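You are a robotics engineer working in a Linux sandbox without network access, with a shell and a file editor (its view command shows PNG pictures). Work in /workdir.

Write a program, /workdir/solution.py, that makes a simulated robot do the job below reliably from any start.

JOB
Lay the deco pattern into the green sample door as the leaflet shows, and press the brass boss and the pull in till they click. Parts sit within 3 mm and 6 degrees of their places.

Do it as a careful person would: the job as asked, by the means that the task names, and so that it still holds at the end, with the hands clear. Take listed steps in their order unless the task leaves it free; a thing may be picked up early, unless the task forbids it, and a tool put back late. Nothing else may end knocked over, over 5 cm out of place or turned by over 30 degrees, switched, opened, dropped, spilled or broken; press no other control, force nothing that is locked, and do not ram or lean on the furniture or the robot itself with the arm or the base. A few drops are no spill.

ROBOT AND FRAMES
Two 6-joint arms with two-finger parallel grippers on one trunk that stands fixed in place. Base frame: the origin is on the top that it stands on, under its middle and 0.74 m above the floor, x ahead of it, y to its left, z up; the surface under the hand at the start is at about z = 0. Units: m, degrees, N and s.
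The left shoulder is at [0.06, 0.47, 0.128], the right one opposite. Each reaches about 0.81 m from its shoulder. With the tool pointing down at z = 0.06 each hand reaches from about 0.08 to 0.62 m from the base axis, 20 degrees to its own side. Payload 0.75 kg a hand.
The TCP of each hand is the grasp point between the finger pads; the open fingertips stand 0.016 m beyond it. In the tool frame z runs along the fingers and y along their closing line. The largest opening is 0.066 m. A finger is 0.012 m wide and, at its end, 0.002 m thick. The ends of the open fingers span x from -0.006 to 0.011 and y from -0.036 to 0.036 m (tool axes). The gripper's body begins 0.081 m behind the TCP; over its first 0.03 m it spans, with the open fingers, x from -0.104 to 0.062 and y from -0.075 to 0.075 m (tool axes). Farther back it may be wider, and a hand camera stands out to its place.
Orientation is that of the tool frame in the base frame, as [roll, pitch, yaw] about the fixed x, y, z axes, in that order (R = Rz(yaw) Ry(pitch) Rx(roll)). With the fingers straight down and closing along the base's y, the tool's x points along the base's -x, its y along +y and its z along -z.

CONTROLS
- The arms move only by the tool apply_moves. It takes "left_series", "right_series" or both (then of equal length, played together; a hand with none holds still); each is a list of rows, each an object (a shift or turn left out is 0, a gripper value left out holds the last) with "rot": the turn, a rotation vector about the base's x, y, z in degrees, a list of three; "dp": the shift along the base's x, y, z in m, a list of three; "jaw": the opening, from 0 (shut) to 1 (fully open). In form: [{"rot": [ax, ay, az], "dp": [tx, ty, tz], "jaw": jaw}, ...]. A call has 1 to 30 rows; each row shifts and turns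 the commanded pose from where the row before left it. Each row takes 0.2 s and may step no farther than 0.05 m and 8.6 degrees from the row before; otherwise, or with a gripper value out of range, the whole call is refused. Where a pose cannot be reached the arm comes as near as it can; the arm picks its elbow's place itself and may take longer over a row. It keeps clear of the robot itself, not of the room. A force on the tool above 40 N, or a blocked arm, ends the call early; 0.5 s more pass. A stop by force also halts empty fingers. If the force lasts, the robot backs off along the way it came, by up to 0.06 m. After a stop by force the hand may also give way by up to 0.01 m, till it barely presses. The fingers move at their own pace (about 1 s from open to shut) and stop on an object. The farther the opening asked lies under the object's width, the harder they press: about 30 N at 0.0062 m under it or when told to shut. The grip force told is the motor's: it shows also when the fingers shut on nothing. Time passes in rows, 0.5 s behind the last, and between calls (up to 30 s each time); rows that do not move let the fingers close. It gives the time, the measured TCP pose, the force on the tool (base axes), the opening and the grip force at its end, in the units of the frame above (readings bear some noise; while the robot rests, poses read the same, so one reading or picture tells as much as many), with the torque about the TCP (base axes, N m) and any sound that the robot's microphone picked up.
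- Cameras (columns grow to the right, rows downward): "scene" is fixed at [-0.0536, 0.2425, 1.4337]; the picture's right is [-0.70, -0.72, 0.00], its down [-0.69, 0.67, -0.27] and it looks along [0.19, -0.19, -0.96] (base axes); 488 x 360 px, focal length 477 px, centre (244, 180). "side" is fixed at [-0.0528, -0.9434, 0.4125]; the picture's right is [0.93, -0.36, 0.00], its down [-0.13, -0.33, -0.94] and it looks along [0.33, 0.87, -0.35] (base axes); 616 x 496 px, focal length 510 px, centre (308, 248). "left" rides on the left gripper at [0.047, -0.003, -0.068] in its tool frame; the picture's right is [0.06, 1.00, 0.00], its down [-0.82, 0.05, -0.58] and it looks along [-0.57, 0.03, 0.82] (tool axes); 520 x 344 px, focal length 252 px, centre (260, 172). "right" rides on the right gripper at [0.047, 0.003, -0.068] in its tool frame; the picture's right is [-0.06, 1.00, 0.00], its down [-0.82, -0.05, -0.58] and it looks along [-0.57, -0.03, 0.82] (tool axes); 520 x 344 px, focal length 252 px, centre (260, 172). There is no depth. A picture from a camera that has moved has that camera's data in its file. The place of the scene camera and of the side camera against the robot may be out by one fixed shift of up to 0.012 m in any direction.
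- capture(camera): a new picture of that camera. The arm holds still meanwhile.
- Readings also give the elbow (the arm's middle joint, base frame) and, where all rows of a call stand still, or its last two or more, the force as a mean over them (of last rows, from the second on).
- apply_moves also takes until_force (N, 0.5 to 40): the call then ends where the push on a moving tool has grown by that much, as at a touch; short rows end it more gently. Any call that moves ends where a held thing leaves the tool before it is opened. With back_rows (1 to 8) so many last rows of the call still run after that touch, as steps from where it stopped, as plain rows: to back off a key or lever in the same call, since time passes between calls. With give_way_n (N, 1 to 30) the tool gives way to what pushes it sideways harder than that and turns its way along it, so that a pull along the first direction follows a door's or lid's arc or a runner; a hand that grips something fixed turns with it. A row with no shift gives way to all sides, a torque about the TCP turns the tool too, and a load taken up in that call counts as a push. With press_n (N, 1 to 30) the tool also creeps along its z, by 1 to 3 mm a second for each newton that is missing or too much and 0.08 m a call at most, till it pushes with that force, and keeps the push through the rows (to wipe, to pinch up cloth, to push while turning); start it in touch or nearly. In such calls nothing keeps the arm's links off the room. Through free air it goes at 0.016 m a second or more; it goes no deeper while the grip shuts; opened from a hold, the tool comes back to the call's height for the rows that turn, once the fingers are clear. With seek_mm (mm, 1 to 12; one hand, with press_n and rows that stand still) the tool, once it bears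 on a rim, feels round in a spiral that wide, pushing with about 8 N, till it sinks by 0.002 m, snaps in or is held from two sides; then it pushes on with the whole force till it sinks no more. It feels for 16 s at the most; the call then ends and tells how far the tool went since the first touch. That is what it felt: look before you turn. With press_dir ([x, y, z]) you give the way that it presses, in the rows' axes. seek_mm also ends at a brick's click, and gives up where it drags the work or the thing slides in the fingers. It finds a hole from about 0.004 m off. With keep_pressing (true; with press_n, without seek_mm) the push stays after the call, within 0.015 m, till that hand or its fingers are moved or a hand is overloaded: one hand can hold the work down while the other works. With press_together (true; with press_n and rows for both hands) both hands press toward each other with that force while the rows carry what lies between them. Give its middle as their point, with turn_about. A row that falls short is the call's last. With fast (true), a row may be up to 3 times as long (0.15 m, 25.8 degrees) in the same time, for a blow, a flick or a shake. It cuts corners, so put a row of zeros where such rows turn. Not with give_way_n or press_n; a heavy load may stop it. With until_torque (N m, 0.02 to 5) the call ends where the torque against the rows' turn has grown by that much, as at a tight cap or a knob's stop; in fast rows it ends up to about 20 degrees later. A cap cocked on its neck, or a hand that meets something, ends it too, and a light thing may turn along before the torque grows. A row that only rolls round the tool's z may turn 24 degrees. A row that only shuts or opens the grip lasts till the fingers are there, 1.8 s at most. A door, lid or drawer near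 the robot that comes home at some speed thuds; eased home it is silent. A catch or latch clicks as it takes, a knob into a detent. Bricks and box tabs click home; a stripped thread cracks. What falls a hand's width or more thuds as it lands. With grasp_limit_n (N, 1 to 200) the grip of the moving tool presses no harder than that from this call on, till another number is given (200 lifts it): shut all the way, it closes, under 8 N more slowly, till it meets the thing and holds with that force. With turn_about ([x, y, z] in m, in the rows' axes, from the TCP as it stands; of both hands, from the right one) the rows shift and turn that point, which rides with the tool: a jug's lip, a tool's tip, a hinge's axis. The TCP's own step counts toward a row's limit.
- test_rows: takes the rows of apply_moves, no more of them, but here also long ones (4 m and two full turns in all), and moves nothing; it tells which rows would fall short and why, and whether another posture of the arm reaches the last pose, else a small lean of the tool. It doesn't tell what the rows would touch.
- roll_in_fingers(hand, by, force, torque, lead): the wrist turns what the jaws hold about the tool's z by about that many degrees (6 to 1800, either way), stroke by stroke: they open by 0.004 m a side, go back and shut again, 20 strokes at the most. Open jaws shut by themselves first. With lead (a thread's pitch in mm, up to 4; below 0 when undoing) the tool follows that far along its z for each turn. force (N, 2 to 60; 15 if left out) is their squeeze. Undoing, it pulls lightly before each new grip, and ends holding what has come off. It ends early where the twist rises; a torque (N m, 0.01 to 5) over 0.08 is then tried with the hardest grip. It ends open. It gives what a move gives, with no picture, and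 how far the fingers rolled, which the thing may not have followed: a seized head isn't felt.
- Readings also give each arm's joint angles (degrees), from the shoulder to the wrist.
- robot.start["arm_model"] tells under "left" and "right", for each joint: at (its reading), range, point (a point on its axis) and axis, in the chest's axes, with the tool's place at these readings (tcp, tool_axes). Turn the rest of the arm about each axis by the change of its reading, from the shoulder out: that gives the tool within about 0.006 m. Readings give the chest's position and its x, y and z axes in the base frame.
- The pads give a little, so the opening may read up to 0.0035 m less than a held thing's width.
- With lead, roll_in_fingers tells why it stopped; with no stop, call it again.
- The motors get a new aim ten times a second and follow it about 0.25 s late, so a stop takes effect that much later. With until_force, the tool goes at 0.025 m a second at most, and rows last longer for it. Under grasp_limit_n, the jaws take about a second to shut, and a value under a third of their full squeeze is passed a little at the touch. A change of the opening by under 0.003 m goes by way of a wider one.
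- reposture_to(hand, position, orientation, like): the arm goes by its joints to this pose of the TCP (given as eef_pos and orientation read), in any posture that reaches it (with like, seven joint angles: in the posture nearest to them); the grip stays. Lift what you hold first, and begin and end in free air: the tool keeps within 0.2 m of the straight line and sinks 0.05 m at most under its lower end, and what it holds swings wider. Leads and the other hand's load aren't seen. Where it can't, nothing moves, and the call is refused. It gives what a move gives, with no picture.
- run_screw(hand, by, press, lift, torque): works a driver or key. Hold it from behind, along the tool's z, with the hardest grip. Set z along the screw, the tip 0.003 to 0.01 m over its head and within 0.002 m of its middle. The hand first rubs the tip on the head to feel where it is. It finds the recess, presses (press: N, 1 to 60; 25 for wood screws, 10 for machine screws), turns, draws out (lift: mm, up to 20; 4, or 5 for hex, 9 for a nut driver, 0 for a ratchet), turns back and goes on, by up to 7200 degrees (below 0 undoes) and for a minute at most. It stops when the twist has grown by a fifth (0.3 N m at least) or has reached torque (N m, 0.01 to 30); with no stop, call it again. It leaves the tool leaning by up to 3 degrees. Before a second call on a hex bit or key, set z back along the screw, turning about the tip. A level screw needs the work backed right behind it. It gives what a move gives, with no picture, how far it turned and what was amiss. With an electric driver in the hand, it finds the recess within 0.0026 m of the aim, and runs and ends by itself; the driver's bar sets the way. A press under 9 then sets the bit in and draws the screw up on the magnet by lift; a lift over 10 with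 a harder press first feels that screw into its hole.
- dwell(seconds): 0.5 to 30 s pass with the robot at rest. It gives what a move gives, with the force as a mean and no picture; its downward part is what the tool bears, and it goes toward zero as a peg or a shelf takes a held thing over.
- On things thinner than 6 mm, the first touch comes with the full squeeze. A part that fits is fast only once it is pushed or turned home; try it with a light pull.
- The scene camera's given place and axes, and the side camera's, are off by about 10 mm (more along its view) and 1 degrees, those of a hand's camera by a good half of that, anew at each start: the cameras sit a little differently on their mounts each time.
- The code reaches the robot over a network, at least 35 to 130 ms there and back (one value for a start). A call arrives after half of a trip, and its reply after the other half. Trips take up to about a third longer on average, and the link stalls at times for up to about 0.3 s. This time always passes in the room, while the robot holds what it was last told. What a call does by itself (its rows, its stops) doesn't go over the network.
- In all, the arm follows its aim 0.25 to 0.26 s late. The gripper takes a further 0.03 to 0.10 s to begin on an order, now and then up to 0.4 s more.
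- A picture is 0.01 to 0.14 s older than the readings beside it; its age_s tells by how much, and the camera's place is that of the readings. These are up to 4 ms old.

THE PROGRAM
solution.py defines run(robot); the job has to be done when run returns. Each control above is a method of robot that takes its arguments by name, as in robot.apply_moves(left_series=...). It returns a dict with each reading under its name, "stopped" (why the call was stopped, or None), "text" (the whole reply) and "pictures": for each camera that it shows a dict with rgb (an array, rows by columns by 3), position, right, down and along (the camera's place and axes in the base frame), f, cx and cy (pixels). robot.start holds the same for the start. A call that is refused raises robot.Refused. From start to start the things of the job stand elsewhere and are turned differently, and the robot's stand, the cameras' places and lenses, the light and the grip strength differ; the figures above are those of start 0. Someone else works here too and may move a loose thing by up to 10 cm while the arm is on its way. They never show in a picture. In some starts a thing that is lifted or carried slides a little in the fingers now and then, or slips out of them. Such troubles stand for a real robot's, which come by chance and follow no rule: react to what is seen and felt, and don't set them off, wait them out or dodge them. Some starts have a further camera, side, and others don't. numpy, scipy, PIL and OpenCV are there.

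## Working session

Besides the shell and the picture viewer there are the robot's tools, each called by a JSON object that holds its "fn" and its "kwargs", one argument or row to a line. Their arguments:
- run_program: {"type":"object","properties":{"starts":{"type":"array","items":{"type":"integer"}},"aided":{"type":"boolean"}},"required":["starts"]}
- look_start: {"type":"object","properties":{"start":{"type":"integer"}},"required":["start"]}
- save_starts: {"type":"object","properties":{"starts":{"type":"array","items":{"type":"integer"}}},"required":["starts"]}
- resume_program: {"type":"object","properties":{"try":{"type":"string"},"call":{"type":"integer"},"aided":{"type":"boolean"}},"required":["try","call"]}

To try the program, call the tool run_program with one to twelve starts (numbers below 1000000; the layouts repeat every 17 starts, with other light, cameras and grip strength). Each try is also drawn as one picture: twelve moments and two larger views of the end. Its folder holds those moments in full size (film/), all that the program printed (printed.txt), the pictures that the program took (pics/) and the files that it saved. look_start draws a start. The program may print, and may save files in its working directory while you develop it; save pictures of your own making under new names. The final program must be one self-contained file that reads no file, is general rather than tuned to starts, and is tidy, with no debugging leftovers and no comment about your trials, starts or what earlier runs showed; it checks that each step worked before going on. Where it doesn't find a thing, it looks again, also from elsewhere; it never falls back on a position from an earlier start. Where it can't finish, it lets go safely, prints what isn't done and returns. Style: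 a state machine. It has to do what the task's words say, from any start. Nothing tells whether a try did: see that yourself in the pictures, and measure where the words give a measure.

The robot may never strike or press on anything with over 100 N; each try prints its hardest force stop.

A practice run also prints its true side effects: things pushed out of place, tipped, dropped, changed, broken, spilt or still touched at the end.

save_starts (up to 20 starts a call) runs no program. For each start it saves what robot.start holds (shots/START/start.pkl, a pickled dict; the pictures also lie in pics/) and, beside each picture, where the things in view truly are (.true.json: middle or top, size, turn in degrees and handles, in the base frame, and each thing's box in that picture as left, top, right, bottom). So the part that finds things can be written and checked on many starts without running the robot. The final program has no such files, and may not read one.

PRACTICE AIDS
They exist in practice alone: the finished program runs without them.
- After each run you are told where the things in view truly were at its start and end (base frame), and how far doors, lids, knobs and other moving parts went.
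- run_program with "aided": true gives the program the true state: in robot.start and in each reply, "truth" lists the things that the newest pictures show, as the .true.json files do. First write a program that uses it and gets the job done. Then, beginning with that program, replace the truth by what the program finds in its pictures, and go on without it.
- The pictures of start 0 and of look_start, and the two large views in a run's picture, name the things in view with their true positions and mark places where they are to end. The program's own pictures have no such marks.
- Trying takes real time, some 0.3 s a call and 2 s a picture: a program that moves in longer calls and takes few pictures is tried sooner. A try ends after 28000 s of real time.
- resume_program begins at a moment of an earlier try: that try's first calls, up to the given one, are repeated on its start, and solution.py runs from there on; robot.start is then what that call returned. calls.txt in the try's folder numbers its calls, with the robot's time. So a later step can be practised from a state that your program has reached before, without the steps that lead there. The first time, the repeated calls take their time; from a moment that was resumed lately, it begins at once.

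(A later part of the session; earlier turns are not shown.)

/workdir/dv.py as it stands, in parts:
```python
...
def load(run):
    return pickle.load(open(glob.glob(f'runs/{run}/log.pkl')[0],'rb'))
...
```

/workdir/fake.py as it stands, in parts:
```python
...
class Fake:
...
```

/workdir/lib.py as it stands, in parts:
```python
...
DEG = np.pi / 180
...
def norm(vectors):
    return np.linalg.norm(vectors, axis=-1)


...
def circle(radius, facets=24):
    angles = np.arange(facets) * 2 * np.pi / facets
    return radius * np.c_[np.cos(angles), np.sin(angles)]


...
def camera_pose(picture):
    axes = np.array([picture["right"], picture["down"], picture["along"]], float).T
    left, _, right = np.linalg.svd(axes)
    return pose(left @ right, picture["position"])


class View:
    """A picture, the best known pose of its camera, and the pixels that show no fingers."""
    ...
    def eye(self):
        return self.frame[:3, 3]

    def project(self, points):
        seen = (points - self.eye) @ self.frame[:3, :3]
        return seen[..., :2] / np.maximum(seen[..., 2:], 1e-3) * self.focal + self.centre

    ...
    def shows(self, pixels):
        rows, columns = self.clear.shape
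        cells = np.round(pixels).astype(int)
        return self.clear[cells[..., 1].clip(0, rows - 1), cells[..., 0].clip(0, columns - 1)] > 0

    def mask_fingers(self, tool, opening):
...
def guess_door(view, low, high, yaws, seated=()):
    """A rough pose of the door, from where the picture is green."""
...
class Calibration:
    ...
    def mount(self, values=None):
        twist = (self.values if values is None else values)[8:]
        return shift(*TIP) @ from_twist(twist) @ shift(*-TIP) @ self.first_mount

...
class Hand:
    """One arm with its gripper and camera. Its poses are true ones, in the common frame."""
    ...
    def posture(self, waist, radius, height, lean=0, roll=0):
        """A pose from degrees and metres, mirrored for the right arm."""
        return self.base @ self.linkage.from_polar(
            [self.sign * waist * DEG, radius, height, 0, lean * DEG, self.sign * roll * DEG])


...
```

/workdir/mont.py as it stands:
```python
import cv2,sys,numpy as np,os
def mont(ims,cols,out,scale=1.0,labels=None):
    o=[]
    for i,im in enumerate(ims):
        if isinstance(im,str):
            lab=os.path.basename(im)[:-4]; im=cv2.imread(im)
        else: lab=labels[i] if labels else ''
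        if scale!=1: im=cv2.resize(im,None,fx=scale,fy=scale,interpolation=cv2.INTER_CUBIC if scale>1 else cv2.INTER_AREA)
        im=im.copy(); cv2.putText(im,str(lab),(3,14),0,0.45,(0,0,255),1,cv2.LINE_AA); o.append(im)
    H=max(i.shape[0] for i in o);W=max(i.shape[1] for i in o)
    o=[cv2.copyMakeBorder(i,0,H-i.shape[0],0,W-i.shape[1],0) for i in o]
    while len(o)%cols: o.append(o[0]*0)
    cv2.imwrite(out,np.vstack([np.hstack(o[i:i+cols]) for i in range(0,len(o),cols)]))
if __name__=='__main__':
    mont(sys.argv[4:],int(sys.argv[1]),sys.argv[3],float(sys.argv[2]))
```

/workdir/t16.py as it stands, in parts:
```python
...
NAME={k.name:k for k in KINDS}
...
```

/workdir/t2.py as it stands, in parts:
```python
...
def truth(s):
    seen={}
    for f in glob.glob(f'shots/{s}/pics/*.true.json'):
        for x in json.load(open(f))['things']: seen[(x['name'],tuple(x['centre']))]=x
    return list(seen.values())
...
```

```bash
cd /workdir && cat src/40_kin.py src/50_hand.py dev/log.py dev/exp1.py build.sh mk.sh
```

```text
# ----------------------------------------------------------------------- kinematics

class Linkage:
    """The geometry of one arm: waist, shoulder, elbow and a three-joint wrist."""

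    def __init__(self, start, side):
        model = start["arm_model"][side]
        points = np.array(model["point"])
        self.shoulder = points[1] + start["chest position"]
        self.upper = norm(points[3] - points[1])
        self.fore = norm(points[5] - points[3])
        self.hand = norm(model["tcp"] - points[5])

    def polar(self, tool):
        """A pose as waist angle, wrist radius and height, lean (two) and roll."""
        x, y, height = tool[:3, 3] - self.hand * tool[:3, 2] - self.shoulder
        waist = np.arctan2(y, x)
        turn = rot_z(-waist) @ tool[:3, :3] @ DOWN
        axis = np.array([-turn[1, 2], turn[0, 2], 0.0])
        lean = unit(axis) * np.arctan2(norm(axis), turn[2, 2])
        return np.array([waist, np.hypot(x, y), height, *lean[:2], yaw_of(rot(-lean) @ turn)])

    def from_polar(self, polar):
        waist, radius, height, side_lean, lean, roll = polar
        turn = rot_z(waist) @ rot([side_lean, lean, 0]) @ rot_z(roll) @ DOWN
        wrist = self.shoulder + [radius * np.cos(waist), radius * np.sin(waist), height]
        return pose(turn, wrist + self.hand * turn[:, 2])

    def joints(self, tool):
        """A point on each joint's axis, and these axes."""
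        wrist = tool[:3, 3] - self.hand * tool[:3, 2]
        span = wrist - self.shoulder
        reach = norm(span)
        level = unit(np.array([-span[1], span[0], 0.0]))
        cosine = (self.upper ** 2 + reach ** 2 - self.fore ** 2) / (2 * self.upper * reach)
        elbow = self.shoulder + self.upper * rot(-level * np.arccos(min(cosine, 1))) @ unit(span)
        forearm = unit(wrist - elbow)
        pitch = unit(np.cross(forearm, tool[:3, 2]))
        return (np.array([self.shoulder, self.shoulder, elbow, wrist, wrist, wrist]),
                np.array([UP, level, level, forearm, pitch, tool[:3, 2]]))

    def jacobian(self, tool):
        """The twist of the tool (base axes, about the TCP) for a turn of each joint."""
        points, axes = self.joints(tool)
        return np.vstack([axes.T, np.cross(axes, tool[:3, 3] - points).T])

    def loads(self, tool):
        """Roughly the torque of the arm's own weight on each joint, in N m."""
        points, axes = self.joints(tool)
        shoulder, elbow, wrist = points[1:4]
        weights = ((1, 8.0, (shoulder + 2 * elbow) / 3), (2, 6.0, (elbow + wrist) / 2),
                   (5, 7.0, (wrist + tool[:3, 3]) / 2 - 0.01 * tool[:3, 0]))
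        torques = np.zeros(6)
        for last, weight, centre in weights:
            torques[:last + 1] -= weight * (np.cross(centre - points, UP) * axes).sum(1)[:last + 1]
        return torques


class Calibration:
    """How an arm's true pose departs from its readings, learnt from views of the door."""

    # joint offsets, give of shoulder and elbow per N m, the camera's seat on the hand
    PRIOR = np.r_[np.array([1.5, 1.2, 1.2, 3.5, 2.5, 3.0, 0.1, 0.1]) * DEG,
                  spread(0.35, [0.5, 0.5, 0.8])]

    def __init__(self, linkage, mount):
        self.linkage, self.first_mount = linkage, mount
        self.values = np.zeros(len(self.PRIOR))
        self.sightings = []

    def true_tool(self, reading, values=None):
        values = self.values if values is None else values
        offsets = values[:6].copy()
        offsets[1:3] += values[6:8] * self.linkage.loads(reading)[1:3]
        twist = self.linkage.jacobian(reading) @ offsets
        return pose(rot(twist[:3]) @ reading[:3, :3], reading[:3, 3] + twist[3:])

    def reading_for(self, tool):
        reading = tool
        for _ in range(3):
            reading = tool @ inv(self.true_tool(reading)) @ reading
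        return reading

    def mount(self, values=None):
        twist = (self.values if values is None else values)[8:]
        return shift(*TIP) @ from_twist(twist) @ shift(*-TIP) @ self.first_mount

    def learn(self, reading, door_in_camera, door):
        """Take in one more sighting; gives the door's pose that suits them all."""
        self.sightings.append((reading, door_in_camera))

        def misses(x):
            rows = []
            for tool, seen in self.sightings:
                true = self.true_tool(tool, x[3:])
                miss = to_twist(inv(flat_pose(*x[:3])) @ true @ self.mount(x[3:]) @ seen)
                rows.append(np.r_[miss / spread(0.3, [1.5, 1.5, 1]),
                                  (true[:2, 3] - tool[:2, 3]) / (15 * MM)])
            return np.array(rows)

        x = np.r_[door[:2, 3], yaw_of(door), self.values]
        prior = np.diag(np.r_[0, 0, 0, 1 / self.PRIOR])
        for turn in range(4):
            now = misses(x)
            trust = (1 + (now[:, :6] ** 2).mean(1, keepdims=True) * (turn > 0)) ** -0.5
            slopes = [(trust * (misses(x + 1e-5 * axis) - now) / 1e-5).ravel()
                      for axis in np.eye(len(x))]
            x = x - np.linalg.lstsq(np.vstack([np.transpose(slopes), prior]),
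                                    np.r_[(trust * now).ravel(), prior @ x], rcond=None)[0]
        self.values = x[3:]
        return flat_pose(*x[:3])



# ---------------------------------------------------------------------------- hands

class Hand:
    """One arm with its gripper and camera. Its poses are true ones, in the common frame."""

    def __init__(self, robot, side):
        self.robot, self.side = robot, side
        self.sign = 1 if side == "left" else -1
        self.linkage = Linkage(robot.start, side)
        self.note(robot.start)
        picture = robot.start["pictures"][side]
        self.given_mount = inv(self.reading) @ camera_pose(picture)
        self.calibration = Calibration(self.linkage, self.find_mount(picture))
        self.base = np.eye(4)  # where this arm's own base frame lies in the common one

    def note(self, reply):
        turn = Rotation.from_euler("xyz", reply[f"{self.side}_orientation"], degrees=True)
        self.reading = pose(turn.as_matrix(), reply[f"{self.side}_eef_pos"])
        self.opening = reply[f"{self.side}_grip_width"]
        self.force = np.array(reply[f"{self.side}_contact_force"])
        self.reply = reply

    def find_mount(self, picture):
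        """The camera's pose on the tool, from where the fingers show in its picture."""
        given = self.given_mount
        fit = fit_model(View(picture, given), finger_marks(self.opening), np.eye(4),
                        spread(0.6, [5, 4, 7]), pivot=shift(*given[:3, 3]))
        return inv(fit.frame) @ given

    @property
    def tool(self):
        return self.base @ self.calibration.true_tool(self.reading)

    def look(self):
        picture = self.robot.capture(camera=self.side)["pictures"][self.side]
        self.reading = camera_pose(picture) @ inv(self.given_mount)
        tool = self.tool
        view = View(picture, tool @ self.calibration.mount())
        view.mask_fingers(tool, self.opening)
        return view

    def rows_through(self, goals, step=40 * MM):
        """Rows that lead through these poses, swinging about the waist between them."""
        poses = [self.reading]
        for goal in goals:
            start = self.linkage.polar(poses[-1])
            end = self.linkage.polar(self.calibration.reading_for(inv(self.base) @ goal))
            for count in range(1, 200):
                leg = [self.linkage.from_polar(polar) for polar in np.linspace(start, end, count + 1)]
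                strides = np.array([stride(a, b) for a, b in zip(leg, leg[1:])])
                if norm(strides[:, :3]).max() < 8.4 * DEG and norm(strides[:, 3:]).max() < step:
                    break
            poses += leg[1:]
        return [row(stride(a, b)) for a, b in zip(poses, poses[1:])]

    def play(self, rows, **options):
        """Run rows; tells whether they ran to their end."""
        for first in range(0, len(rows), 30):
            self.note(self.robot.apply_moves(
                **{f"{self.side}_series": rows[first:first + 30]}, **options))
            if self.reply["stopped"]:
                return False
        return True

    def move(self, *goals, opening=None, step=40 * MM, **options):
        rows = self.rows_through(goals, step)
        if opening is not None:
            rows[0]["jaw"] = min(opening / WIDEST, 1.0)
        return self.play(rows + [row(np.zeros(6))] * 2, **options)

    def grip(self, opening, **options):
        self.play([{"jaw": min(opening / WIDEST, 1.0)}], **options)

    def posture(self, waist, radius, height, lean=0, roll=0):
        """A pose from degrees and metres, mirrored for the right arm."""
        return self.base @ self.linkage.from_polar(
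            [self.sign * waist * DEG, radius, height, 0, lean * DEG, self.sign * roll * DEG])


def stride(start, end):
    """The turn (base axes) and the shift from one pose to another."""
    return np.r_[rot_vector(end[:3, :3] @ start[:3, :3].T), end[:3, 3] - start[:3, 3]]


def row(twist):
    return {"rot": (twist[:3] / DEG).tolist(), "dp": twist[3:].tolist()}


# ---- dev logging
import pickle, os, time
class Logged:
    def __init__(s, robot):
        s.r = robot; s.start = robot.start; s.Refused = robot.Refused; s.log = []; s.tag = ''; s.out = open('notes.txt', 'w'); s.truth = robot.start.get('truth')
    def __getattr__(s, name):
        def call(**kw):
            r = getattr(s.r, name)(**kw)
            s.log.append(dict(name=name, kw=kw, tag=s.tag, r=r))
            if name == 'capture': s.truth = r.get('truth')
            extra = [l for l in r['text'].split('\n') if not l.startswith(('left_', 'right_', 'chest', 'clock', 'left joints', 'right joints'))]
            if name != 'capture' and (extra or r.get('stopped')): s.say('   !', len(s.log), name, r.get('stopped'), extra)
            return r
        return call
    def say(s, *a): print(*a, file=s.out, flush=True)
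    def save(s): pickle.dump((s.start, s.log), open('log.pkl', 'wb'))
np.set_printoptions(suppress=True, linewidth=200, precision=2)
def tw(T): return (to_twist(T) / spread(1, 1)).round(2)
START = int(os.getcwd().split('start')[-1]) if 'start' in os.getcwd() else -1

QMIN = 0 if "fake" in os.getcwd() else .4
NAME = {k.name: k for k in KINDS}
def true_frame(t):
    k = NAME[t['name']]; yaw = t['yaw'] * DEG + (np.pi / 2 if k is DIAMOND else 0)
    c = (k.outline.max(0) + k.outline.min(0)) / 2
    return flat_pose(*t['centre'][:2], yaw) @ shift(*-c)
def holds(k):
    out = []
    if hasattr(k, 'middle'):
        a = {RING: 16.5, TEAL: 11, CREAM: 11, GREEN: 5.5}[k] * DEG
        for t, f in ((a, 0), (-a, np.pi)): out.append((-k.middle * np.sin(t), k.middle * (np.cos(t) - 1), t + f, 8 * MM))
    elif k is DIAMOND:
        a = np.arctan2(16, 27); out = [(0, 0, y, 8 * MM) for y in (a, -a, a + np.pi, np.pi - a)]
    elif k is BOSS: out = [(0, 0, y * DEG, 8 * MM) for y in range(0, 360, 30)]
    else: out = [(0, 0, y, 12 * MM) for y in (0, np.pi)]
    return [pose(rot_z(y) @ DOWN, (x, yy, z)) @ shift(*-TIP) for x, yy, y, z in out]
def calibrate(R, H, door):
    for p in [(-45, .26, .35, 15), (-72, .26, .35, 15), (-95, .26, .35, 15), (-60, .42, .2, 15), (-75, .45, .2, 0, -60), (-55, .53, .17, 0, -140), (-60, .53, .16, -10, 100)]:
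        H.move(H.posture(*p), opening=WIDEST); v = H.look()
        G, sc = guess_door(v, door[:2, 3] - .05, door[:2, 3] + .05, yaw_of(door) + np.arange(-6, 7, 2) * DEG)
        if sc < 0.02: continue
        f = fit_model(v, door_marks(apply(inv(G), v.eye), {}), G, spread([2.5, 2.5, 2], [8, 8, 12]))
        R.say('cal', p, round(f.quality, 2), f.count)
        if f.quality > .75 and f.count > 200: door = H.calibration.learn(H.reading, inv(v.frame) @ f.frame, door)
    return door
def see_door(H, v, door, seated, near):
    return fit_model(v, door_marks(apply(inv(door), v.eye), seated), door, spread(.7, 2.5), pivot=shift(*near))
def steps(R, H, door):
    for x, y, yaw in ((0, 0, 0), (.08, -.1 * H.sign, 1.2)):
        yaw = yaw - H.sign * 1
        T = door @ pose(rot_z(yaw) @ DOWN, (x, y, .06)); H.move(shift(z=.03) @ T); H.move(T); H.move(T)
        D = door
        def measure(tag):
            nonlocal D
            v = H.look(); f = see_door(H, v, D, {}, H.tool[:3, 3]); D = f.frame
            true = door @ inv(D) @ H.tool
            R.say(tag, 'read', (stride(T, H.tool) / spread(1, 1)), 'true', stride(T, true) / spread(1, 1), round(f.quality, 2), np.delete(H.reply[H.side + '_joint angles'], 2), H.force)
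        measure('first      ')
        for ax in (3, 4, 5, 2):
            for d in (1, 1, 1, .5, -.5, -1, -1, -1, -1, -1, .5, .5, .5, .5):
                t = np.zeros(6); t[ax] = d * (MM if ax > 2 else DEG * .5); H.play([row(t)]); measure(f'ax{ax} {d:+.1f}   ')
        for rep in range(6):
            dirn = np.array([1 * DEG, 1 * DEG, 1 * DEG, 4 * MM, 4 * MM, 4 * MM]) * (1 if rep % 2 else -1)
            H.play([row(dirn * 2), row(dirn * 0), row(-dirn * 2)]); measure('kick       ')
            amp = [0] + [a for a in (1.5, -1.3, 1.1, -.9, .7, -.5, .3, -.15)] + [0]
            H.play([row(dirn * (b - a)) for a, b in zip(amp, amp[1:])]); measure('dither     ')
        H.move(shift(z=.06) @ T)
def run(robot):
    R = Logged(robot)
    try: body(R)
    finally: R.save()
def body(R):
    hands = [Hand(R, s) for s in ('left', 'right')]
    for H in hands: H.move(H.posture(25, .22, .33))
    pic = R.capture(camera='scene')['pictures']['scene']; truth = [t for t in R.truth if t['name'] in NAME]
    door0, sc = guess_door(View(pic, camera_pose(pic)), (0.05, -.3), (.5, .3), np.arange(-10, 11, 2) * DEG)
    seated = {}; used = set()
    for H in hands:
        R.tag = 'cal'; door = calibrate(R, H, door0)
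        TD = flat_pose(round(door[0, 3] / .05) * .05, round((door[1, 3] - .01) / .05) * .05 + .01, 0)
        H.base = TD @ inv(door); door = TD
        if START == 6:
            R.tag = 'steps'; steps(R, H, door)
        else:
            done = set()
            for pocket in POCKETS:
                k = pocket.kind; S = H.linkage.shoulder[:2]
                if pocket in seated or k in done or norm((door @ pocket.seat)[:2, 3] - S) > .56: continue
                c = [t for t in truth if t['name'] == k.name and id(t) not in used and .2 < norm(t['centre'][:2] - S) < .55 and t['centre'][0] < .53 and norm(np.array(t['centre'][:2])) > .2]
                if not c: continue
                used.add(id(c[0])); done.add(k)
                place(R, H, door, pocket, true_frame(c[0]), seated)
        H.move(H.posture(25, .22, .33), opening=WIDEST)
def place(R, H, door, pocket, G, seated):
    k = pocket.kind; R.say('=====', H.side, pocket.name)
    roll = lambda T: abs(H.linkage.polar(T)[5])
    R.tag = 'find ' + k.name
    H.move(shift(z=.08) @ min([G @ h for h in holds(k)], key=roll), opening=WIDEST); v = H.look()
    c = shift(*(k.outline.max(0) + k.outline.min(0)) / 2)
    f = max([fit_part(v, k, G @ c @ flat_pose(0, 0, a) @ inv(c), spread([.3, .3, 3], [5, 5, 1])) for a in (0, np.pi)], key=lambda f: f.quality)
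    R.say('found', round(f.quality, 2))
    if f.quality < QMIN and k is not PULL: return
    G = levelled(f.frame) if k is not BOSS else flat_pose(*f.frame[:2, 3], 0)
    seats = [door @ pocket.seat @ flat_pose(0, 0, a) for a in ((0, np.pi) if k.turns == 2 else (0,))]
    hold, seat = min([(h, s) for h in holds(k) for s in seats], key=lambda hs: max(roll(G @ hs[0]), roll(hs[1] @ hs[0])))
    if k is PULL:
        R.tag = 'pullview'
        for yaw, lean in ((0, 0), (0, 25), (0, -25), (90, 0), (90, 25), (45, 20)):
            for fl in (0, 180):
                T = G @ pose(rot_z((yaw + fl) * DEG) @ rot([0, -lean * DEG, 0]) @ DOWN, (0, 0, .03)) @ shift(z=-.025)
                if roll(T) < 100 * DEG: H.move(shift(z=.03) @ T, T); H.look(); H.move(shift(z=.03) @ T); break
    R.tag = 'near ' + k.name
    H.move(shift(z=.08) @ G @ hold, shift(z=.028) @ G @ hold); v = H.look()
    f = fit_part(v, k, G, spread([.5, .5, 1.5], [2, 2, 1.5]));
    if k is not BOSS: G = f.frame
    else: G = pose(f.frame[:3, :3] @ rot_z(-yaw_of(f.frame)), f.frame[:3, 3])
    H.move(G @ hold, step=.015); R.tag = 'down ' + k.name; v = H.look(); R.say('down', tw(inv(G @ hold) @ H.tool))
    H.move(G @ hold); v = H.look(); f = fit_part(v, k, G, spread([.5, .5, 1], [1.5, 1.5, 1.5])); held = inv(H.tool) @ f.frame
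    R.say('down2', tw(inv(G @ hold) @ H.tool), 'seen', tw(hold @ held), round(f.quality, 2))
    H.grip(0); R.tag = 'shut ' + k.name; H.look(); R.say('shut', H.opening, H.reply[H.side + '_grasp_force'])
    H.move(shift(z=.07) @ H.tool); R.tag = 'lifted ' + k.name
    held = shift(y=-(held @ hold)[1, 3]) @ held
    def see_held(v):
        nonlocal held
        f = fit_part(v, k, H.tool @ held, spread([.5, 1, 1.5], [1.5, 1, 1]), pivot=H.tool @ shift(*TIP)); held = inv(H.tool) @ f.frame; return f
    f = see_held(H.look()); R.say('held', tw(hold @ held), round(f.quality, 2), f.count, f.sigma / spread(1, 1))
    D = door
    def observe(tag):
        nonlocal D
        R.tag = tag + ' ' + k.name; v = H.look(); f = see_held(v); fd = see_door(H, v.without(k, f.frame), D, seated, H.tool[:3, 3]); D = fd.frame
        rel = inv(D @ inv(door) @ seat) @ f.frame
        R.say(tag, tw(rel), 'held', tw(hold @ held), round(f.quality, 2), round(fd.quality, 2), fd.count, 'F', H.force, H.opening); return rel
    aim = lambda z: D @ inv(door) @ seat @ shift(z=z) @ inv(held)
    H.move(aim(.08), aim(.03)); observe('hover')
    H.move(aim(.009), step=.015); observe('low')
    for i in range(4):
        H.move(aim(.008)); rel = observe('servo')
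        if norm(rel[:2, 3]) < .3 * MM and (k is BOSS or abs(yaw_of(rel)) < .3 * DEG): break
    for i in range(7):
        H.play([row(np.array([0, 0, 0, 0, 0, -2 * MM]))]); rel = observe('lower')
        if rel[2, 3] < .5 * MM: break
    if k.clicks:
        for n in (5, 12, 20, 28):
            H.play([{}] * 5, press_n=n); observe(f'press{n}')
            if 'click' in H.reply['text']: break
    width = H.opening
    H.grip(width + 10 * MM); R.tag = 'open ' + k.name; H.look()
    H.move(shift(z=.04) @ H.tool); R.tag = 'left ' + k.name; H.grip(WIDEST); v = H.look()
    fd = see_door(H, v.without(k, D @ inv(door) @ seat), D, seated, H.tool[:3, 3]); f = fit_part(v, k, fd.frame @ inv(door) @ seat, spread(1.5, [1.5, 1.5, 2]))
    R.say('after', tw(inv(fd.frame @ inv(door) @ seat) @ f.frame), round(f.quality, 2), round(fd.quality, 2), [(t['centre'], t['yaw']) for t in R.truth if t['name'] == k.name and norm(t['centre'][:2] - seat[:2, 3]) < .03], seat[:2, 3] * 1000)
    seated[pocket] = inv(fd.frame) @ f.frame
    H.move(shift(z=.05) @ H.tool)
#!/bin/bash
cd /workdir; cat src/[1-8]*.py > lib.py
#!/bin/bash
cd /workdir; ./build.sh; cat lib.py dev/log.py $1 > solution.py; python -c "import solution"
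```

```bash
cd /workdir && cat t16.py dv.py t2.py fake.py; ls shots/0 shots/0/pics; cat shots/0/pics/000_scene.true.json | head -c 2500
```

```text
import os;os.environ['OMP_NUM_THREADS']='1'
from dv import *
from lib import *
from t2 import truth
NAME={k.name:k for k in KINDS}
def true_frame(t):
    k=NAME[t['name']];yaw=t['yaw']*DEG+(np.pi/2 if k is DIAMOND else 0)
    return flat_pose(*t['centre'][:2],yaw)@shift(*-(k.outline.max(0)+k.outline.min(0))/2)
def door_of(s):
    for t in truth(s):
        if t['name']=='sample door': return flat_pose(*t['centre'][:2],0)
    return flat_pose(*{1:(0.3,0.01),11:(0.25,0.06)}[s],0)
def mount(st,h):
    pic=st['pictures'][h];M=inv(toolT(st,h))@camera_pose(pic)
    return M,inv(fit_model(View(pic,M),finger_marks(0.066),np.eye(4),spread(0.6,[5,4,7]),pivot=shift(*M[:3,3])).frame)@M
if __name__=='__main__':
  views=[]
  cals=pickle.load(open('cals.pkl','rb'))
  for s in range(17):
    st=pickle.load(open(f'shots/{s}/start.pkl','rb'));D=door_of(s)
    for h in('left','right','scene'):
        if h=='scene': v=View(st['pictures'][h],camera_pose(st['pictures'][h]))
        else: T=toolT(st,h);v=View(st['pictures'][h],T@mount(st,h)[1]);v.mask_fingers(T,.066)
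        G,sc=guess_door(v,D[:2,3]-.06,D[:2,3]+.06,np.arange(-8,9,2)*DEG)
        if sc<.02:continue
        if h=='scene': f=fit_model(v,door_marks(apply(inv(G),v.eye),{}),G,spread([.7,.7,2],[6,6,15]))
        else: f=fit_model(v,door_marks(apply(inv(G),v.eye),{}),G,spread([2.5,2.5,2],[8,8,12]))
        if f.quality>.7 and f.count>200: v.frame=D@inv(f.frame)@v.frame;views.append((s,h,v))
  for s in(1,4,6,11):
    st,log=load(f'005_start{s}')
    for l in caps_of(log,'survey')+caps_of(log,'part')[::2]:
        h=l['h'];C,W=cals[(s,h)];pic=l['r']['pictures'][h];M0=inv(toolT(st,h))@camera_pose(st['pictures'][h]);T=W@C.true_tool(camera_pose(pic)@inv(M0));v=View(pic,T@C.mount());v.mask_fingers(T,0.066);views.append((s,l['tag'][:4],v))
  for s,h,v in views: v.image=v.image.astype(np.uint8)
  pickle.dump(views,open('/tmp/far.pkl','wb'));print(len(views))
  img=np.full((700,1400,3),255,np.uint8);COL=dict(zip(KINDS,[(0,0,0),(0,160,220),(160,90,0),(200,0,200),(0,200,0),(0,0,255),(130,130,130)]));stats={}
  for s,h,v in views:
    v.image=v.image.astype(np.float32)
    for t in truth(s):
        if t['name'] not in NAME:continue
        k=NAME[t['name']];G=true_frame(t);c=shift(*(k.outline.max(0)+k.outline.min(0))/2)
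        if not v.shows(v.project(apply(G,np.insert(k.outline,2,.017,1)))).all():continue
        f=max([fit_part(v,k,G@c@flat_pose(0,0,a)@inv(c),spread([.1,.1,2],[4,4,1])) for a in(0,np.pi)],key=lambda f:f.quality)
        if f.quality<.55:continue
        P=np.dstack(np.meshgrid(*[np.arange(-.09,.09,.002)]*2,[.017]))[...,:3].reshape(-1,3);d=k.distance(P)
        uv=v.project(apply(f.frame,P));col=np.log(v.colours(uv[None])[0]+8);ok=v.shows(uv)
        a=np.median(col[ok&(d<-.002)],0)-np.median(col[ok&(d>.015)&(d<.035)],0)
        x,y,z=a[0]-a[1],a[1]-a[2],a[1];stats.setdefault(k.name,[]).append((x,y,z,f.quality,h=='scene'))
        cv2.circle(img,(int(400+x*330),int(350-y*330)),2 if h=='scene' else 3,COL[k],1 if h=='scene' else -1);cv2.circle(img,(int(1000+y*330),int(250-z*330)),2 if h=='scene' else 3,COL[k],1 if h=='scene' else -1)
  for p,q in(((400,0),(400,700)),((0,350),(700,350)),((1000,0),(1000,700)),((750,250),(1400,250))):cv2.line(img,p,q,(190,190,190))
  cv2.imwrite('v/a.png',cv2.resize(img,None,fx=.8,fy=.8,interpolation=cv2.INTER_AREA))
  np.set_printoptions(suppress=True,precision=2)
  for n,a in stats.items():a=np.array(a);print(n,len(a),*np.percentile(a[:,:4],[3,50,97],axis=0).T)
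import numpy as np,cv2,pickle,json
from scipy.spatial.transform import Rotation as Rot
from mont import mont
def camT(pic):
    T=np.eye(4); R=np.array([pic['right'],pic['down'],pic['along']]).T
    u,_,vt=np.linalg.svd(R); T[:3,:3]=u@vt; T[:3,3]=pic['position']; return T
def proj(T,pic,P):
    q=(P-T[:3,3])@T[:3,:3]; return q[...,:2]/q[...,2:]*pic['f']+[pic['cx']-.5,pic['cy']-.5]
def rect(pic,T,x0,x1,y0,y1,z,res):
    xs=np.arange(x1,x0,-res);ys=np.arange(y1,y0,-res)
    X,Y=np.meshgrid(xs,ys,indexing='ij')
    uv=proj(T,pic,np.stack([X,Y,X*0+z],-1)).astype(np.float32)
    return cv2.remap(pic['rgb'],uv[...,0],uv[...,1],cv2.INTER_CUBIC)
import glob
def load(run):
    return pickle.load(open(glob.glob(f'runs/{run}/log.pkl')[0],'rb'))
def caps_of(log,tag,h=None):
    return [l for l in log if l['kind']=='cap' and l['tag'].startswith(tag) and (h is None or l['h']==h)]
def bgr(l): return np.ascontiguousarray(l['r']['pictures'][l['h']]['rgb'][...,::-1])
def toolT(r,h):
    T=np.eye(4);T[:3,:3]=Rot.from_euler('xyz',r[h+'_orientation'],degrees=True).as_matrix();T[:3,3]=r[h+'_eef_pos'];return T
def draw(view,marks,scale=1,im=None,col=(0,0,255)):
    if im is None: im=cv2.resize(view.image[...,::-1].astype(np.uint8),None,fx=scale,fy=scale,interpolation=cv2.INTER_CUBIC)
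    uv=view.project(marks.points)
    for u in uv[view.shows(uv)]: cv2.circle(im,tuple(int(round(((a+.5)*scale-.5)*8)) for a in u),6,col,-1,cv2.LINE_AA,3)
    return im
from dv import *
import glob
def truth(s):
    seen={}
    for f in glob.glob(f'shots/{s}/pics/*.true.json'):
        for x in json.load(open(f))['things']: seen[(x['name'],tuple(x['centre']))]=x
    return list(seen.values())
if __name__=='__main__':
    ims=[]
    for s in range(17):
        d=pickle.load(open(f'shots/{s}/start.pkl','rb'))
        lf=[x for x in truth(s) if x['name']=='leaflet']
        c,yaw=(np.array(lf[0]['centre']),np.radians(lf[0]['yaw']+90)) if lf else (np.array([0.69,{1:0,4:-0.08,10:0.03,11:0,15:0,16:0}[s],0]),0)
        lean=np.radians(30)
        v,u=np.meshgrid(np.arange(0.36,-0.06,-0.0016),np.arange(0.28,-0.28,-0.0016),indexing='ij')
        P=np.stack([-0.0965+v*np.sin(lean),u,v*np.cos(lean)],-1)@Rot.from_euler('z',yaw).as_matrix().T+[c[0],c[1],0]
        pic=d['pictures']['side' if s in(0,3,7,9,12,13,14,15,16) and 0 else 'scene'];uv=proj(camT(pic),pic,P).astype(np.float32)
        ims.append(cv2.remap(pic['rgb'],uv[...,0],uv[...,1],cv2.INTER_CUBIC)[...,::-1])
    mont(ims,5,'v/a.png',labels=list(range(17)))
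    for s in range(17):
        o=[]
        for x in truth(s):
            if 'door' in x['name'] or 'leaf' in x['name']: continue
            c=np.array(x['centre'][:2]);dl=np.linalg.norm(c-[.06,.47]);dr=np.linalg.norm(c-[.06,-.47])
            if min(dl,dr)>0.57 or min(dl,dr)<0.17: o.append(f"{x['name'].split()[-2]} {x['name'].split()[-1]} L{dl:.3f} R{dr:.3f} y{x['yaw']:.0f}")
        print(s,'; '.join(o))
# crude offline stand-in to catch crashes
import pickle,numpy as np,sys,os,importlib
from dv import *
from t2 import truth
class Fake:
    class Refused(Exception): pass
    def __init__(s,n):
        s.start=pickle.load(open(f'/workdir/shots/{n}/start.pkl','rb')); s.r=dict(s.start); s.r['truth']=[{**t,'centre':np.array(t['centre'])} for t in truth(n)]; s.r['text']='';s.r['stopped']=None; s.n=0
    def apply_moves(s,left_series=None,right_series=None,**kw):
        s.r=dict(s.r);s.n+=1
        for h,rows in(('left',left_series),('right',right_series)):
            if not rows: continue
            assert len(rows)<=30
            T=toolT(s.r,h)
            for r in rows:
                assert np.linalg.norm(r.get('dp',0))<=.05 and np.linalg.norm(r.get('rot',0))<=8.6
                T[:3,:3]=Rot.from_rotvec(r.get('rot',[0,0,0]),degrees=True).as_matrix()@T[:3,:3];T[:3,3]+=r.get('dp',0)
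                if 'jaw' in r: assert 0<=r['jaw']<=1; s.r[h+'_grip_width']=max(r['jaw']*.066,.02)
            s.r[h+'_eef_pos']=T[:3,3];s.r[h+'_orientation']=Rot.from_matrix(T[:3,:3]).as_euler('xyz',degrees=True)
        return s.r
    def capture(s,camera):
        p=dict(s.start["pictures"][camera])
        if camera in("left","right"):
            C=toolT(s.r,camera)@np.linalg.inv(toolT(s.start,camera))@camT(p);p.update(position=C[:3,3],right=C[:3,0],down=C[:3,1],along=C[:3,2])
        return dict(pictures={camera:p},text="taken",stopped=None,truth=s.r["truth"])
if __name__=='__main__':
    f=Fake(int(sys.argv[1])); os.makedirs(f'/tmp/fake_start{sys.argv[1]}',exist_ok=True); os.chdir(f'/tmp/fake_start{sys.argv[1]}'); sys.path.insert(0,'/workdir')
    import solution; solution.Logged.save=lambda s:0; solution.run(f); print('calls',f.n)
shots/0:
pics
start.pkl

shots/0/pics:
000_left.json
000_left.png
000_left.true.json
000_right.json
000_right.png
000_right.true.json
000_scene.json
000_scene.png
000_scene.true.json
000_side.json
000_side.png
000_side.true.json
{"time_s": 0.0, "things": [{"name": "gold half ring", "centre": [0.094, 0.189, 0.009], "size": [0.103, 0.045, 0.017], "yaw": 156.0, "tilt": 0, "foot_top_z": [0.0, 0.017], "box": [208, 253, 228, 286]}, {"name": "gold half ring", "centre": [0.485, -0.242, 0.009], "size": [0.103, 0.045, 0.017], "yaw": 73.0, "tilt": 0, "foot_top_z": [0.0, 0.017]}, {"name": "long teal arc", "centre": [0.097, -0.315, 0.009], "size": [0.117, 0.037, 0.017], "yaw": 176.0, "tilt": 0, "foot_top_z": [0.0, 0.017], "box": [318, 140, 345, 168]}, {"name": "long teal arc", "centre": [0.533, 0.232, 0.009], "size": [0.117, 0.037, 0.017], "yaw": 34.0, "tilt": 0, "foot_top_z": [0.0, 0.017], "box": [95, 171, 108, 182]}, {"name": "long cream arc", "centre":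 [0.405, 0.355, 0.009], "size": [0.117, 0.037, 0.017], "yaw": 67.0, "tilt": 0, "foot_top_z": [0.0, 0.017], "box": [90, 232, 110, 241]}, {"name": "long cream arc", "centre": [0.536, -0.371, 0.009], "size": [0.117, 0.037, 0.017], "yaw": 173.0, "tilt": 0, "foot_top_z": [0.0, 0.017], "box": [235, 43, 258, 70]}, {"name": "short green arc", "centre": [0.298, 0.187, 0.009], "size": [0.083, 0.031, 0.017], "yaw": 29.0, "tilt": 0, "foot_top_z": [0.0, 0.017], "box": [161, 211, 187, 225]}, {"name": "short green arc", "centre": [0.201, 0.312, 0.009], "size": [0.083, 0.031, 0.017], "yaw": -152.0, "tilt": 0, "foot_top_z": [0.0, 0.017], "box": [152, 265, 178, 279]}, {"name": "short green arc", "centre": [0.293, -0.346, 0.009], "size": [0.083, 0.031, 0.017], "yaw": -94.0, "tilt": 0, "foot_top_z": [0.0, 0.017], "box": [285, 99, 304, 117]}, {"name": "short green arc", "centre": [0.214, -0.354, 0.009], "size": [0.083, 0.031, 0.017], "yaw": 103.0, "tilt": 0, "foot_top_z": [0.0, 0.017], "box": [305, 110, 320, 132]}, {"name": "orange diamond", "centre": [0.192, 0.16, 0.009], "size": [0.032, 0.054, 0.017], "yaw": -175.0, "tilt": 0, "foot_top_z": [0.0, 0.017], "box": [198, 230, 210, 244]}, {"name": "orange diamond", "centre": [0.351, -0.499, 0.009], "size": [0.032, 0.054, 0.017], "yaw": -90.0, "tilt": 0, "foot_top_z": [0.0, 0.017], "box": [307, 61, 319, 73]}, {"name": "round brass boss", "centre": [0.432, 0.072, 0.011], "size": [0.033, 0.033, 0.022], "yaw": -72.0, "tilt": 0, "foot_top_z": [0.0, 0.022], "box": [166, 159, 177, 170]}, {"name": "brass tab pull", "centre": [0.471, -0.071, 0.015], "size": [0.034, 0.014, 0.029], "yaw": -1.0, "tilt": 0, "foot_top_z": [0.0, 0.029], "box": [191, 121, 201, 132]}, {"name": "sample door", "centre": [0.25, -0.09, 0.012], "size": [0
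```

View /workdir/start0/pics/000_scene.png

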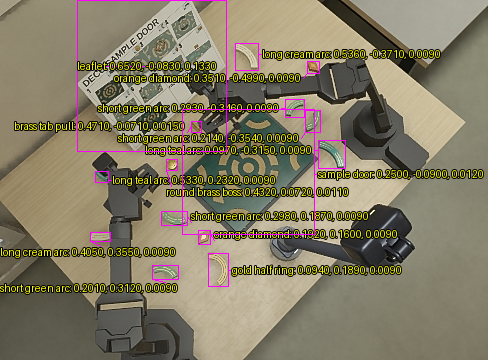

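```bash
cd /workdir && python - <<'E'
import os;os.environ['OMP_NUM_THREADS']='1'
from dv import *
from lib import *
from t2 import truth
for s in range(17):
    st=pickle.load(open(f'shots/{s}/start.pkl','rb'));pic=st['pictures']['scene']
    G,sc=guess_door(View(pic,camera_pose(pic)),(0.05,-.3),(.5,.3),np.arange(-10,11,2)*DEG)
    print(s,[t['centre'] for t in truth(s) if t['name']=='sample door'],G[:2,3].round(3),round(sc,2),len([t for t in truth(s) if 'door' not in t['name'] and 'leaf' not in t['name']]),list(st['pictures']))
E
```

```text
0 [[0.25, -0.09, 0.012]] [ 0.25  -0.072] 0.74 14 ['scene', 'right', 'left', 'side']
1 [] [0.314 0.024] 0.63 14 ['scene', 'right', 'left', 'side']
2 [[0.25, -0.04, 0.012]] [ 0.254 -0.04 ] 0.83 13 ['scene', 'right', 'left', 'side']
3 [[0.3, 0.01, 0.012]] [ 0.302 -0.004] 0.78 14 ['scene', 'right', 'left', 'side']
4 [[0.3, 0.01, 0.012]] [ 0.298 -0.024] 0.68 14 ['scene', 'right', 'left', 'side']
5 [[0.3, 0.01, 0.012]] [0.318 0.02 ] 0.71 14 ['scene', 'right', 'left', 'side']
6 [[0.3, -0.09, 0.012]] [ 0.306 -0.072] 0.64 14 ['scene', 'right', 'left', 'side']
7 [[0.3, -0.09, 0.012]] [ 0.334 -0.092] 0.58 14 ['scene', 'right', 'left', 'side']
8 [[0.3, 0.01, 0.012]] [0.298 0.024] 0.56 14 ['scene', 'right', 'left', 'side']
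9 [[0.3, -0.09, 0.012]] [ 0.31  -0.084] 0.49 14 ['scene', 'right', 'left', 'side']
10 [[0.3, 0.06, 0.012]] [0.286 0.064] 0.73 14 ['scene', 'right', 'left', 'side']
11 [] [0.25  0.088] 0.65 14 ['scene', 'right', 'left', 'side']
12 [[0.3, 0.01, 0.012]] [0.306 0.012] 0.59 14 ['scene', 'right', 'left', 'side']
13 [[0.3, 0.01, 0.012]] [0.306 0.032] 0.48 14 ['scene', 'right', 'left', 'side']
14 [[0.3, -0.09, 0.012]] [ 0.306 -0.1  ] 0.59 14 ['scene', 'right', 'left', 'side']
15 [] [0.294 0.028] 0.84 14 ['scene', 'right', 'left', 'side']
16 [] [ 0.286 -0.064] 0.84 14 ['scene', 'right', 'left', 'side']
```

```bash
cd /workdir && cat > t17.py <<'E'
import os;os.environ['OMP_NUM_THREADS']='1'
from dv import *
from lib import *
from t2 import truth
from t16 import NAME,true_frame
from fake import Fake
R=Fake(0);H=Hand(R,'left');pic=R.start['pictures']['left']
P=np.dstack(np.meshgrid(np.arange(.8,-.15,-.004),np.arange(.85,-.35,-.004),[.017],indexing='ij'))[:,:,0:3] if 0 else None
xs,ys=np.meshgrid(np.arange(.8,-.15,-.004),np.arange(.85,-.35,-.004),indexing='ij');P=np.dstack([xs,ys,xs*0+.017])
ims=[]
import sys
L=eval(sys.argv[1])
tot=np.zeros(xs.shape)
for p in L:
    T=H.posture(*p);v=View(pic,T@H.calibration.mount());v.mask_fingers(T,.066)
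    d=norm(P-v.eye);ok=v.shows(v.project(P))&((P-v.eye)@v.frame[:3,2]>0)&(norm(P[...,:2]-v.eye[:2])<v.eye[2]*1.1)
    tot+=cv2.erode(ok.astype(np.uint8),cv2.getStructuringElement(cv2.MORPH_ELLIPSE,(25,25)),borderValue=1)
    print(p,T[:3,3].round(2),v.eye.round(2))
    if len(ims)<2: ims.append(np.dstack([ok*150+50]*3).astype(np.uint8))
ims.append(np.dstack([np.minimum(tot,3)*60+50]*3).astype(np.uint8))
for im in ims:
  for s in range(17):
    for t in truth(s):
        if t['name'] in NAME:
            x,y=t['centre'][:2];y=abs(y);cv2.circle(im,(int((.85-y)/.004),int((.8-x)/.004)),1,(0,0,255),-1)
  cv2.circle(im,(int((.85-.47)/.004),int((.8-.06)/.004)),25,(255,0,0),1);cv2.circle(im,(int(.85/.004),200),12,(255,0,0),1)
cv2.imwrite('v/a.png',np.hstack(ims))
E
python t17.py "[(-20,.3,.33,20),(-20,.2,.33,40),(20,.3,.33,20),(-55,.3,.33,20),(-90,.3,.33,20),(30,.2,.33,40),(-70,.2,.33,40),(-110,.2,.33,40)]"
```

```text
(-20, 0.3, 0.33, 20) [0.28 0.39 0.27] [0.26 0.39 0.35]
(-20, 0.2, 0.33, 40) [0.13 0.45 0.31] [0.14 0.43 0.38]
(20, 0.3, 0.33, 20) [0.28 0.55 0.27] [0.27 0.54 0.35]
(-55, 0.3, 0.33, 20) [0.19 0.28 0.27] [0.18 0.29 0.35]
(-90, 0.3, 0.33, 20) [0.06 0.24 0.27] [0.05 0.25 0.35]
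(30, 0.2, 0.33, 40) [0.12 0.51 0.31] [0.14 0.5  0.38]
(-70, 0.2, 0.33, 40) [0.08 0.4  0.31] [0.08 0.39 0.38]
(-110, 0.2, 0.33, 40) [0.04 0.4  0.31] [0.02 0.39 0.38]
```

View /workdir/v/a.png

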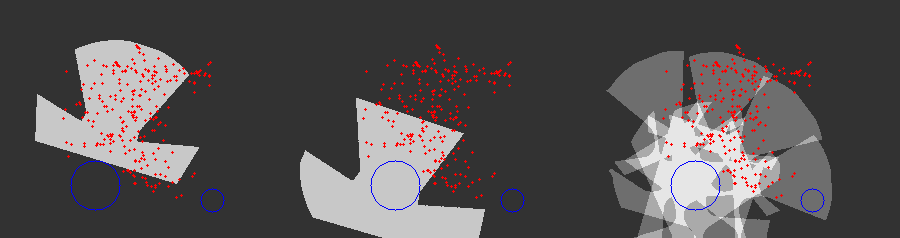

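```bash
cd /workdir && sed -i 's/v.mask_fingers(T,.066)/v.mask_fingers(T,float(sys.argv[2]))/' t17.py && python t17.py "[(-20,.33,.33,15),(-20,.2,.33,35),(5,.33,.33,15),(-45,.33,.33,15),(-70,.33,.33,15),(-95,.33,.33,15),(20,.2,.33,35),(-60,.2,.33,35),(-100,.2,.33,35)]" 0 >/dev/null; cp v/a.png v/b.png;  python t17.py "[(-20,.33,.33,15),(-20,.2,.33,35),(5,.33,.33,15),(-45,.33,.33,15),(-70,.33,.33,15),(-95,.33,.33,15),(20,.2,.33,35),(-60,.2,.33,35),(-100,.2,.33,35)]" 0.066; python -c "
import cv2,numpy as np
cv2.imwrite('v/a.png',np.vstack([cv2.imread('v/b.png'),cv2.imread('v/a.png')]))"
```

```text
(-20, 0.33, 0.33, 15) [0.32 0.37 0.27] [0.3  0.37 0.34]
(-20, 0.2, 0.33, 35) [0.14 0.44 0.29] [0.14 0.43 0.37]
(5, 0.33, 0.33, 15) [0.34 0.49 0.27] [0.32 0.48 0.34]
(-45, 0.33, 0.33, 15) [0.26 0.27 0.27] [0.23 0.28 0.34]
(-70, 0.33, 0.33, 15) [0.16 0.21 0.27] [0.14 0.23 0.34]
(-95, 0.33, 0.33, 15) [0.04 0.19 0.27] [0.03 0.22 0.34]
(20, 0.2, 0.33, 35) [0.14 0.5  0.29] [0.15 0.49 0.37]
(-60, 0.2, 0.33, 35) [0.1  0.4  0.29] [0.1  0.39 0.37]
(-100, 0.2, 0.33, 35) [0.05 0.39 0.29] [0.04 0.38 0.37]
```

View /workdir/v/a.png

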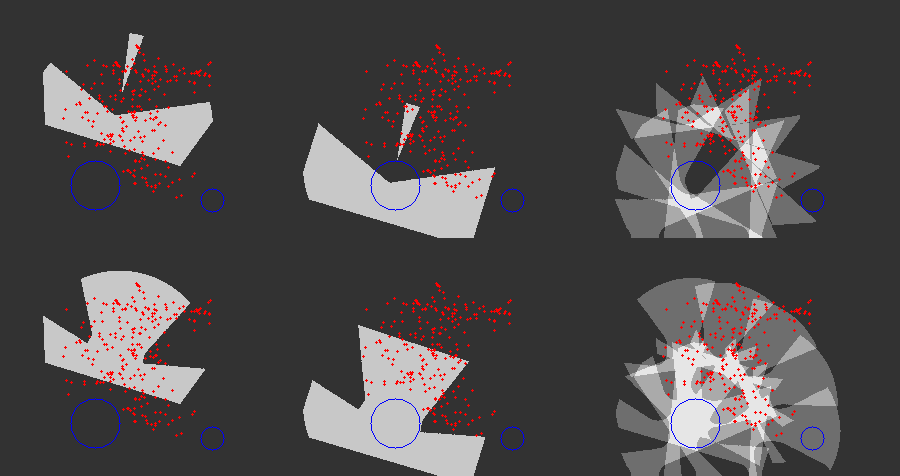

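```bash
cd /workdir && sed -i 's/{1:(0.3,0.01),11:(0.25,0.06)}/{1:(0.3,0.01),11:(0.25,0.06),15:(0.3,0.01),16:(0.3,-0.09)}/' t16.py && time python t16.py
```

```text
102
gold half ring 53 [0.01 0.04 0.06] [0.11 0.18 0.24] [-0.19 -0.12  0.06] [0.61 0.77 0.89]
long teal arc 56 [-0.55 -0.36 -0.14] [-0.14 -0.09 -0.03] [-0.25 -0.19  0.12] [0.64 0.8  0.92]
long cream arc 55 [-0.06 -0.04 -0.03] [-0.11 -0.07 -0.02] [0.1  0.18 0.26] [0.65 0.76 0.9 ]
short green arc 115 [-0.3  -0.23 -0.07] [-0.09  0.04  0.07] [-0.15 -0.06  0.13] [0.61 0.75 0.9 ]
orange diamond 63 [0.08 0.32 0.39] [-0.05  0.18  0.24] [-0.45 -0.38 -0.02] [0.66 0.86 0.93]
round brass boss 37 [0.04 0.06 0.11] [0.27 0.34 0.4 ] [-0.23 -0.04  0.11] [0.6  0.74 0.79]
brass tab pull 34 [0.03 0.13 0.21] [0.18 0.43 0.63] [-0.53 -0.32 -0.09] [0.64 0.75 0.85]
real	0m45.020s
user	0m44.491s
sys	0m0.436s
```

View /workdir/v/a.png

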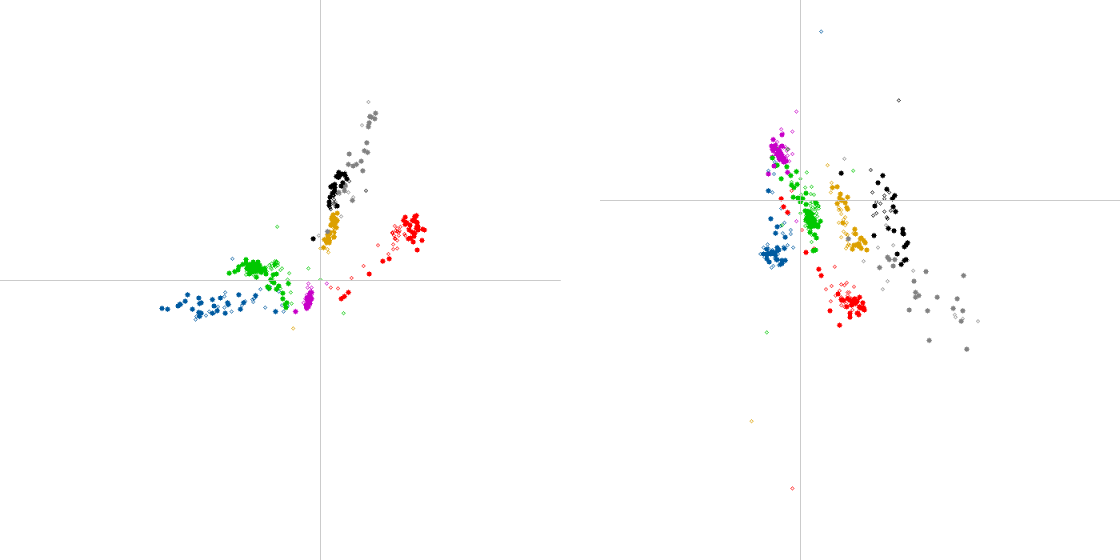

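```bash
cd /workdir && python - <<'E'
from dv import *
from lib import *
V=pickle.load(open('/tmp/far.pkl','rb'))
from collections import Counter
print(Counter((s,h) for s,h,v in V))
S=[v for s,h,v in V if h=='surv']
mont([v.image[...,::-1].astype(np.uint8) for v in S[1::6][:6]],3,'v/a.png')
im=cv2.imread('v/a.png');cv2.imwrite('v/a.png',cv2.resize(im,None,fx=.8,fy=.8,interpolation=cv2.INTER_AREA))
E
```

```text
Counter({(1, 'surv'): 10, (4, 'surv'): 10, (6, 'surv'): 10, (11, 'surv'): 10, (1, 'part'): 8, (4, 'part'): 8, (11, 'part'): 8, (6, 'part'): 7, (0, 'scene'): 1, (1, 'left'): 1, (1, 'scene'): 1, (2, 'scene'): 1, (3, 'left'): 1, (3, 'right'): 1, (3, 'scene'): 1, (4, 'left'): 1, (4, 'scene'): 1, (5, 'right'): 1, (5, 'scene'): 1, (6, 'right'): 1, (6, 'scene'): 1, (7, 'right'): 1, (7, 'scene'): 1, (8, 'left'): 1, (8, 'right'): 1, (8, 'scene'): 1, (9, 'right'): 1, (10, 'scene'): 1, (11, 'scene'): 1, (12, 'left'): 1, (12, 'right'): 1, (12, 'scene'): 1, (13, 'right'): 1, (14, 'left'): 1, (14, 'right'): 1, (14, 'scene'): 1, (15, 'left'): 1, (15, 'scene'): 1, (16, 'scene'): 1})
```

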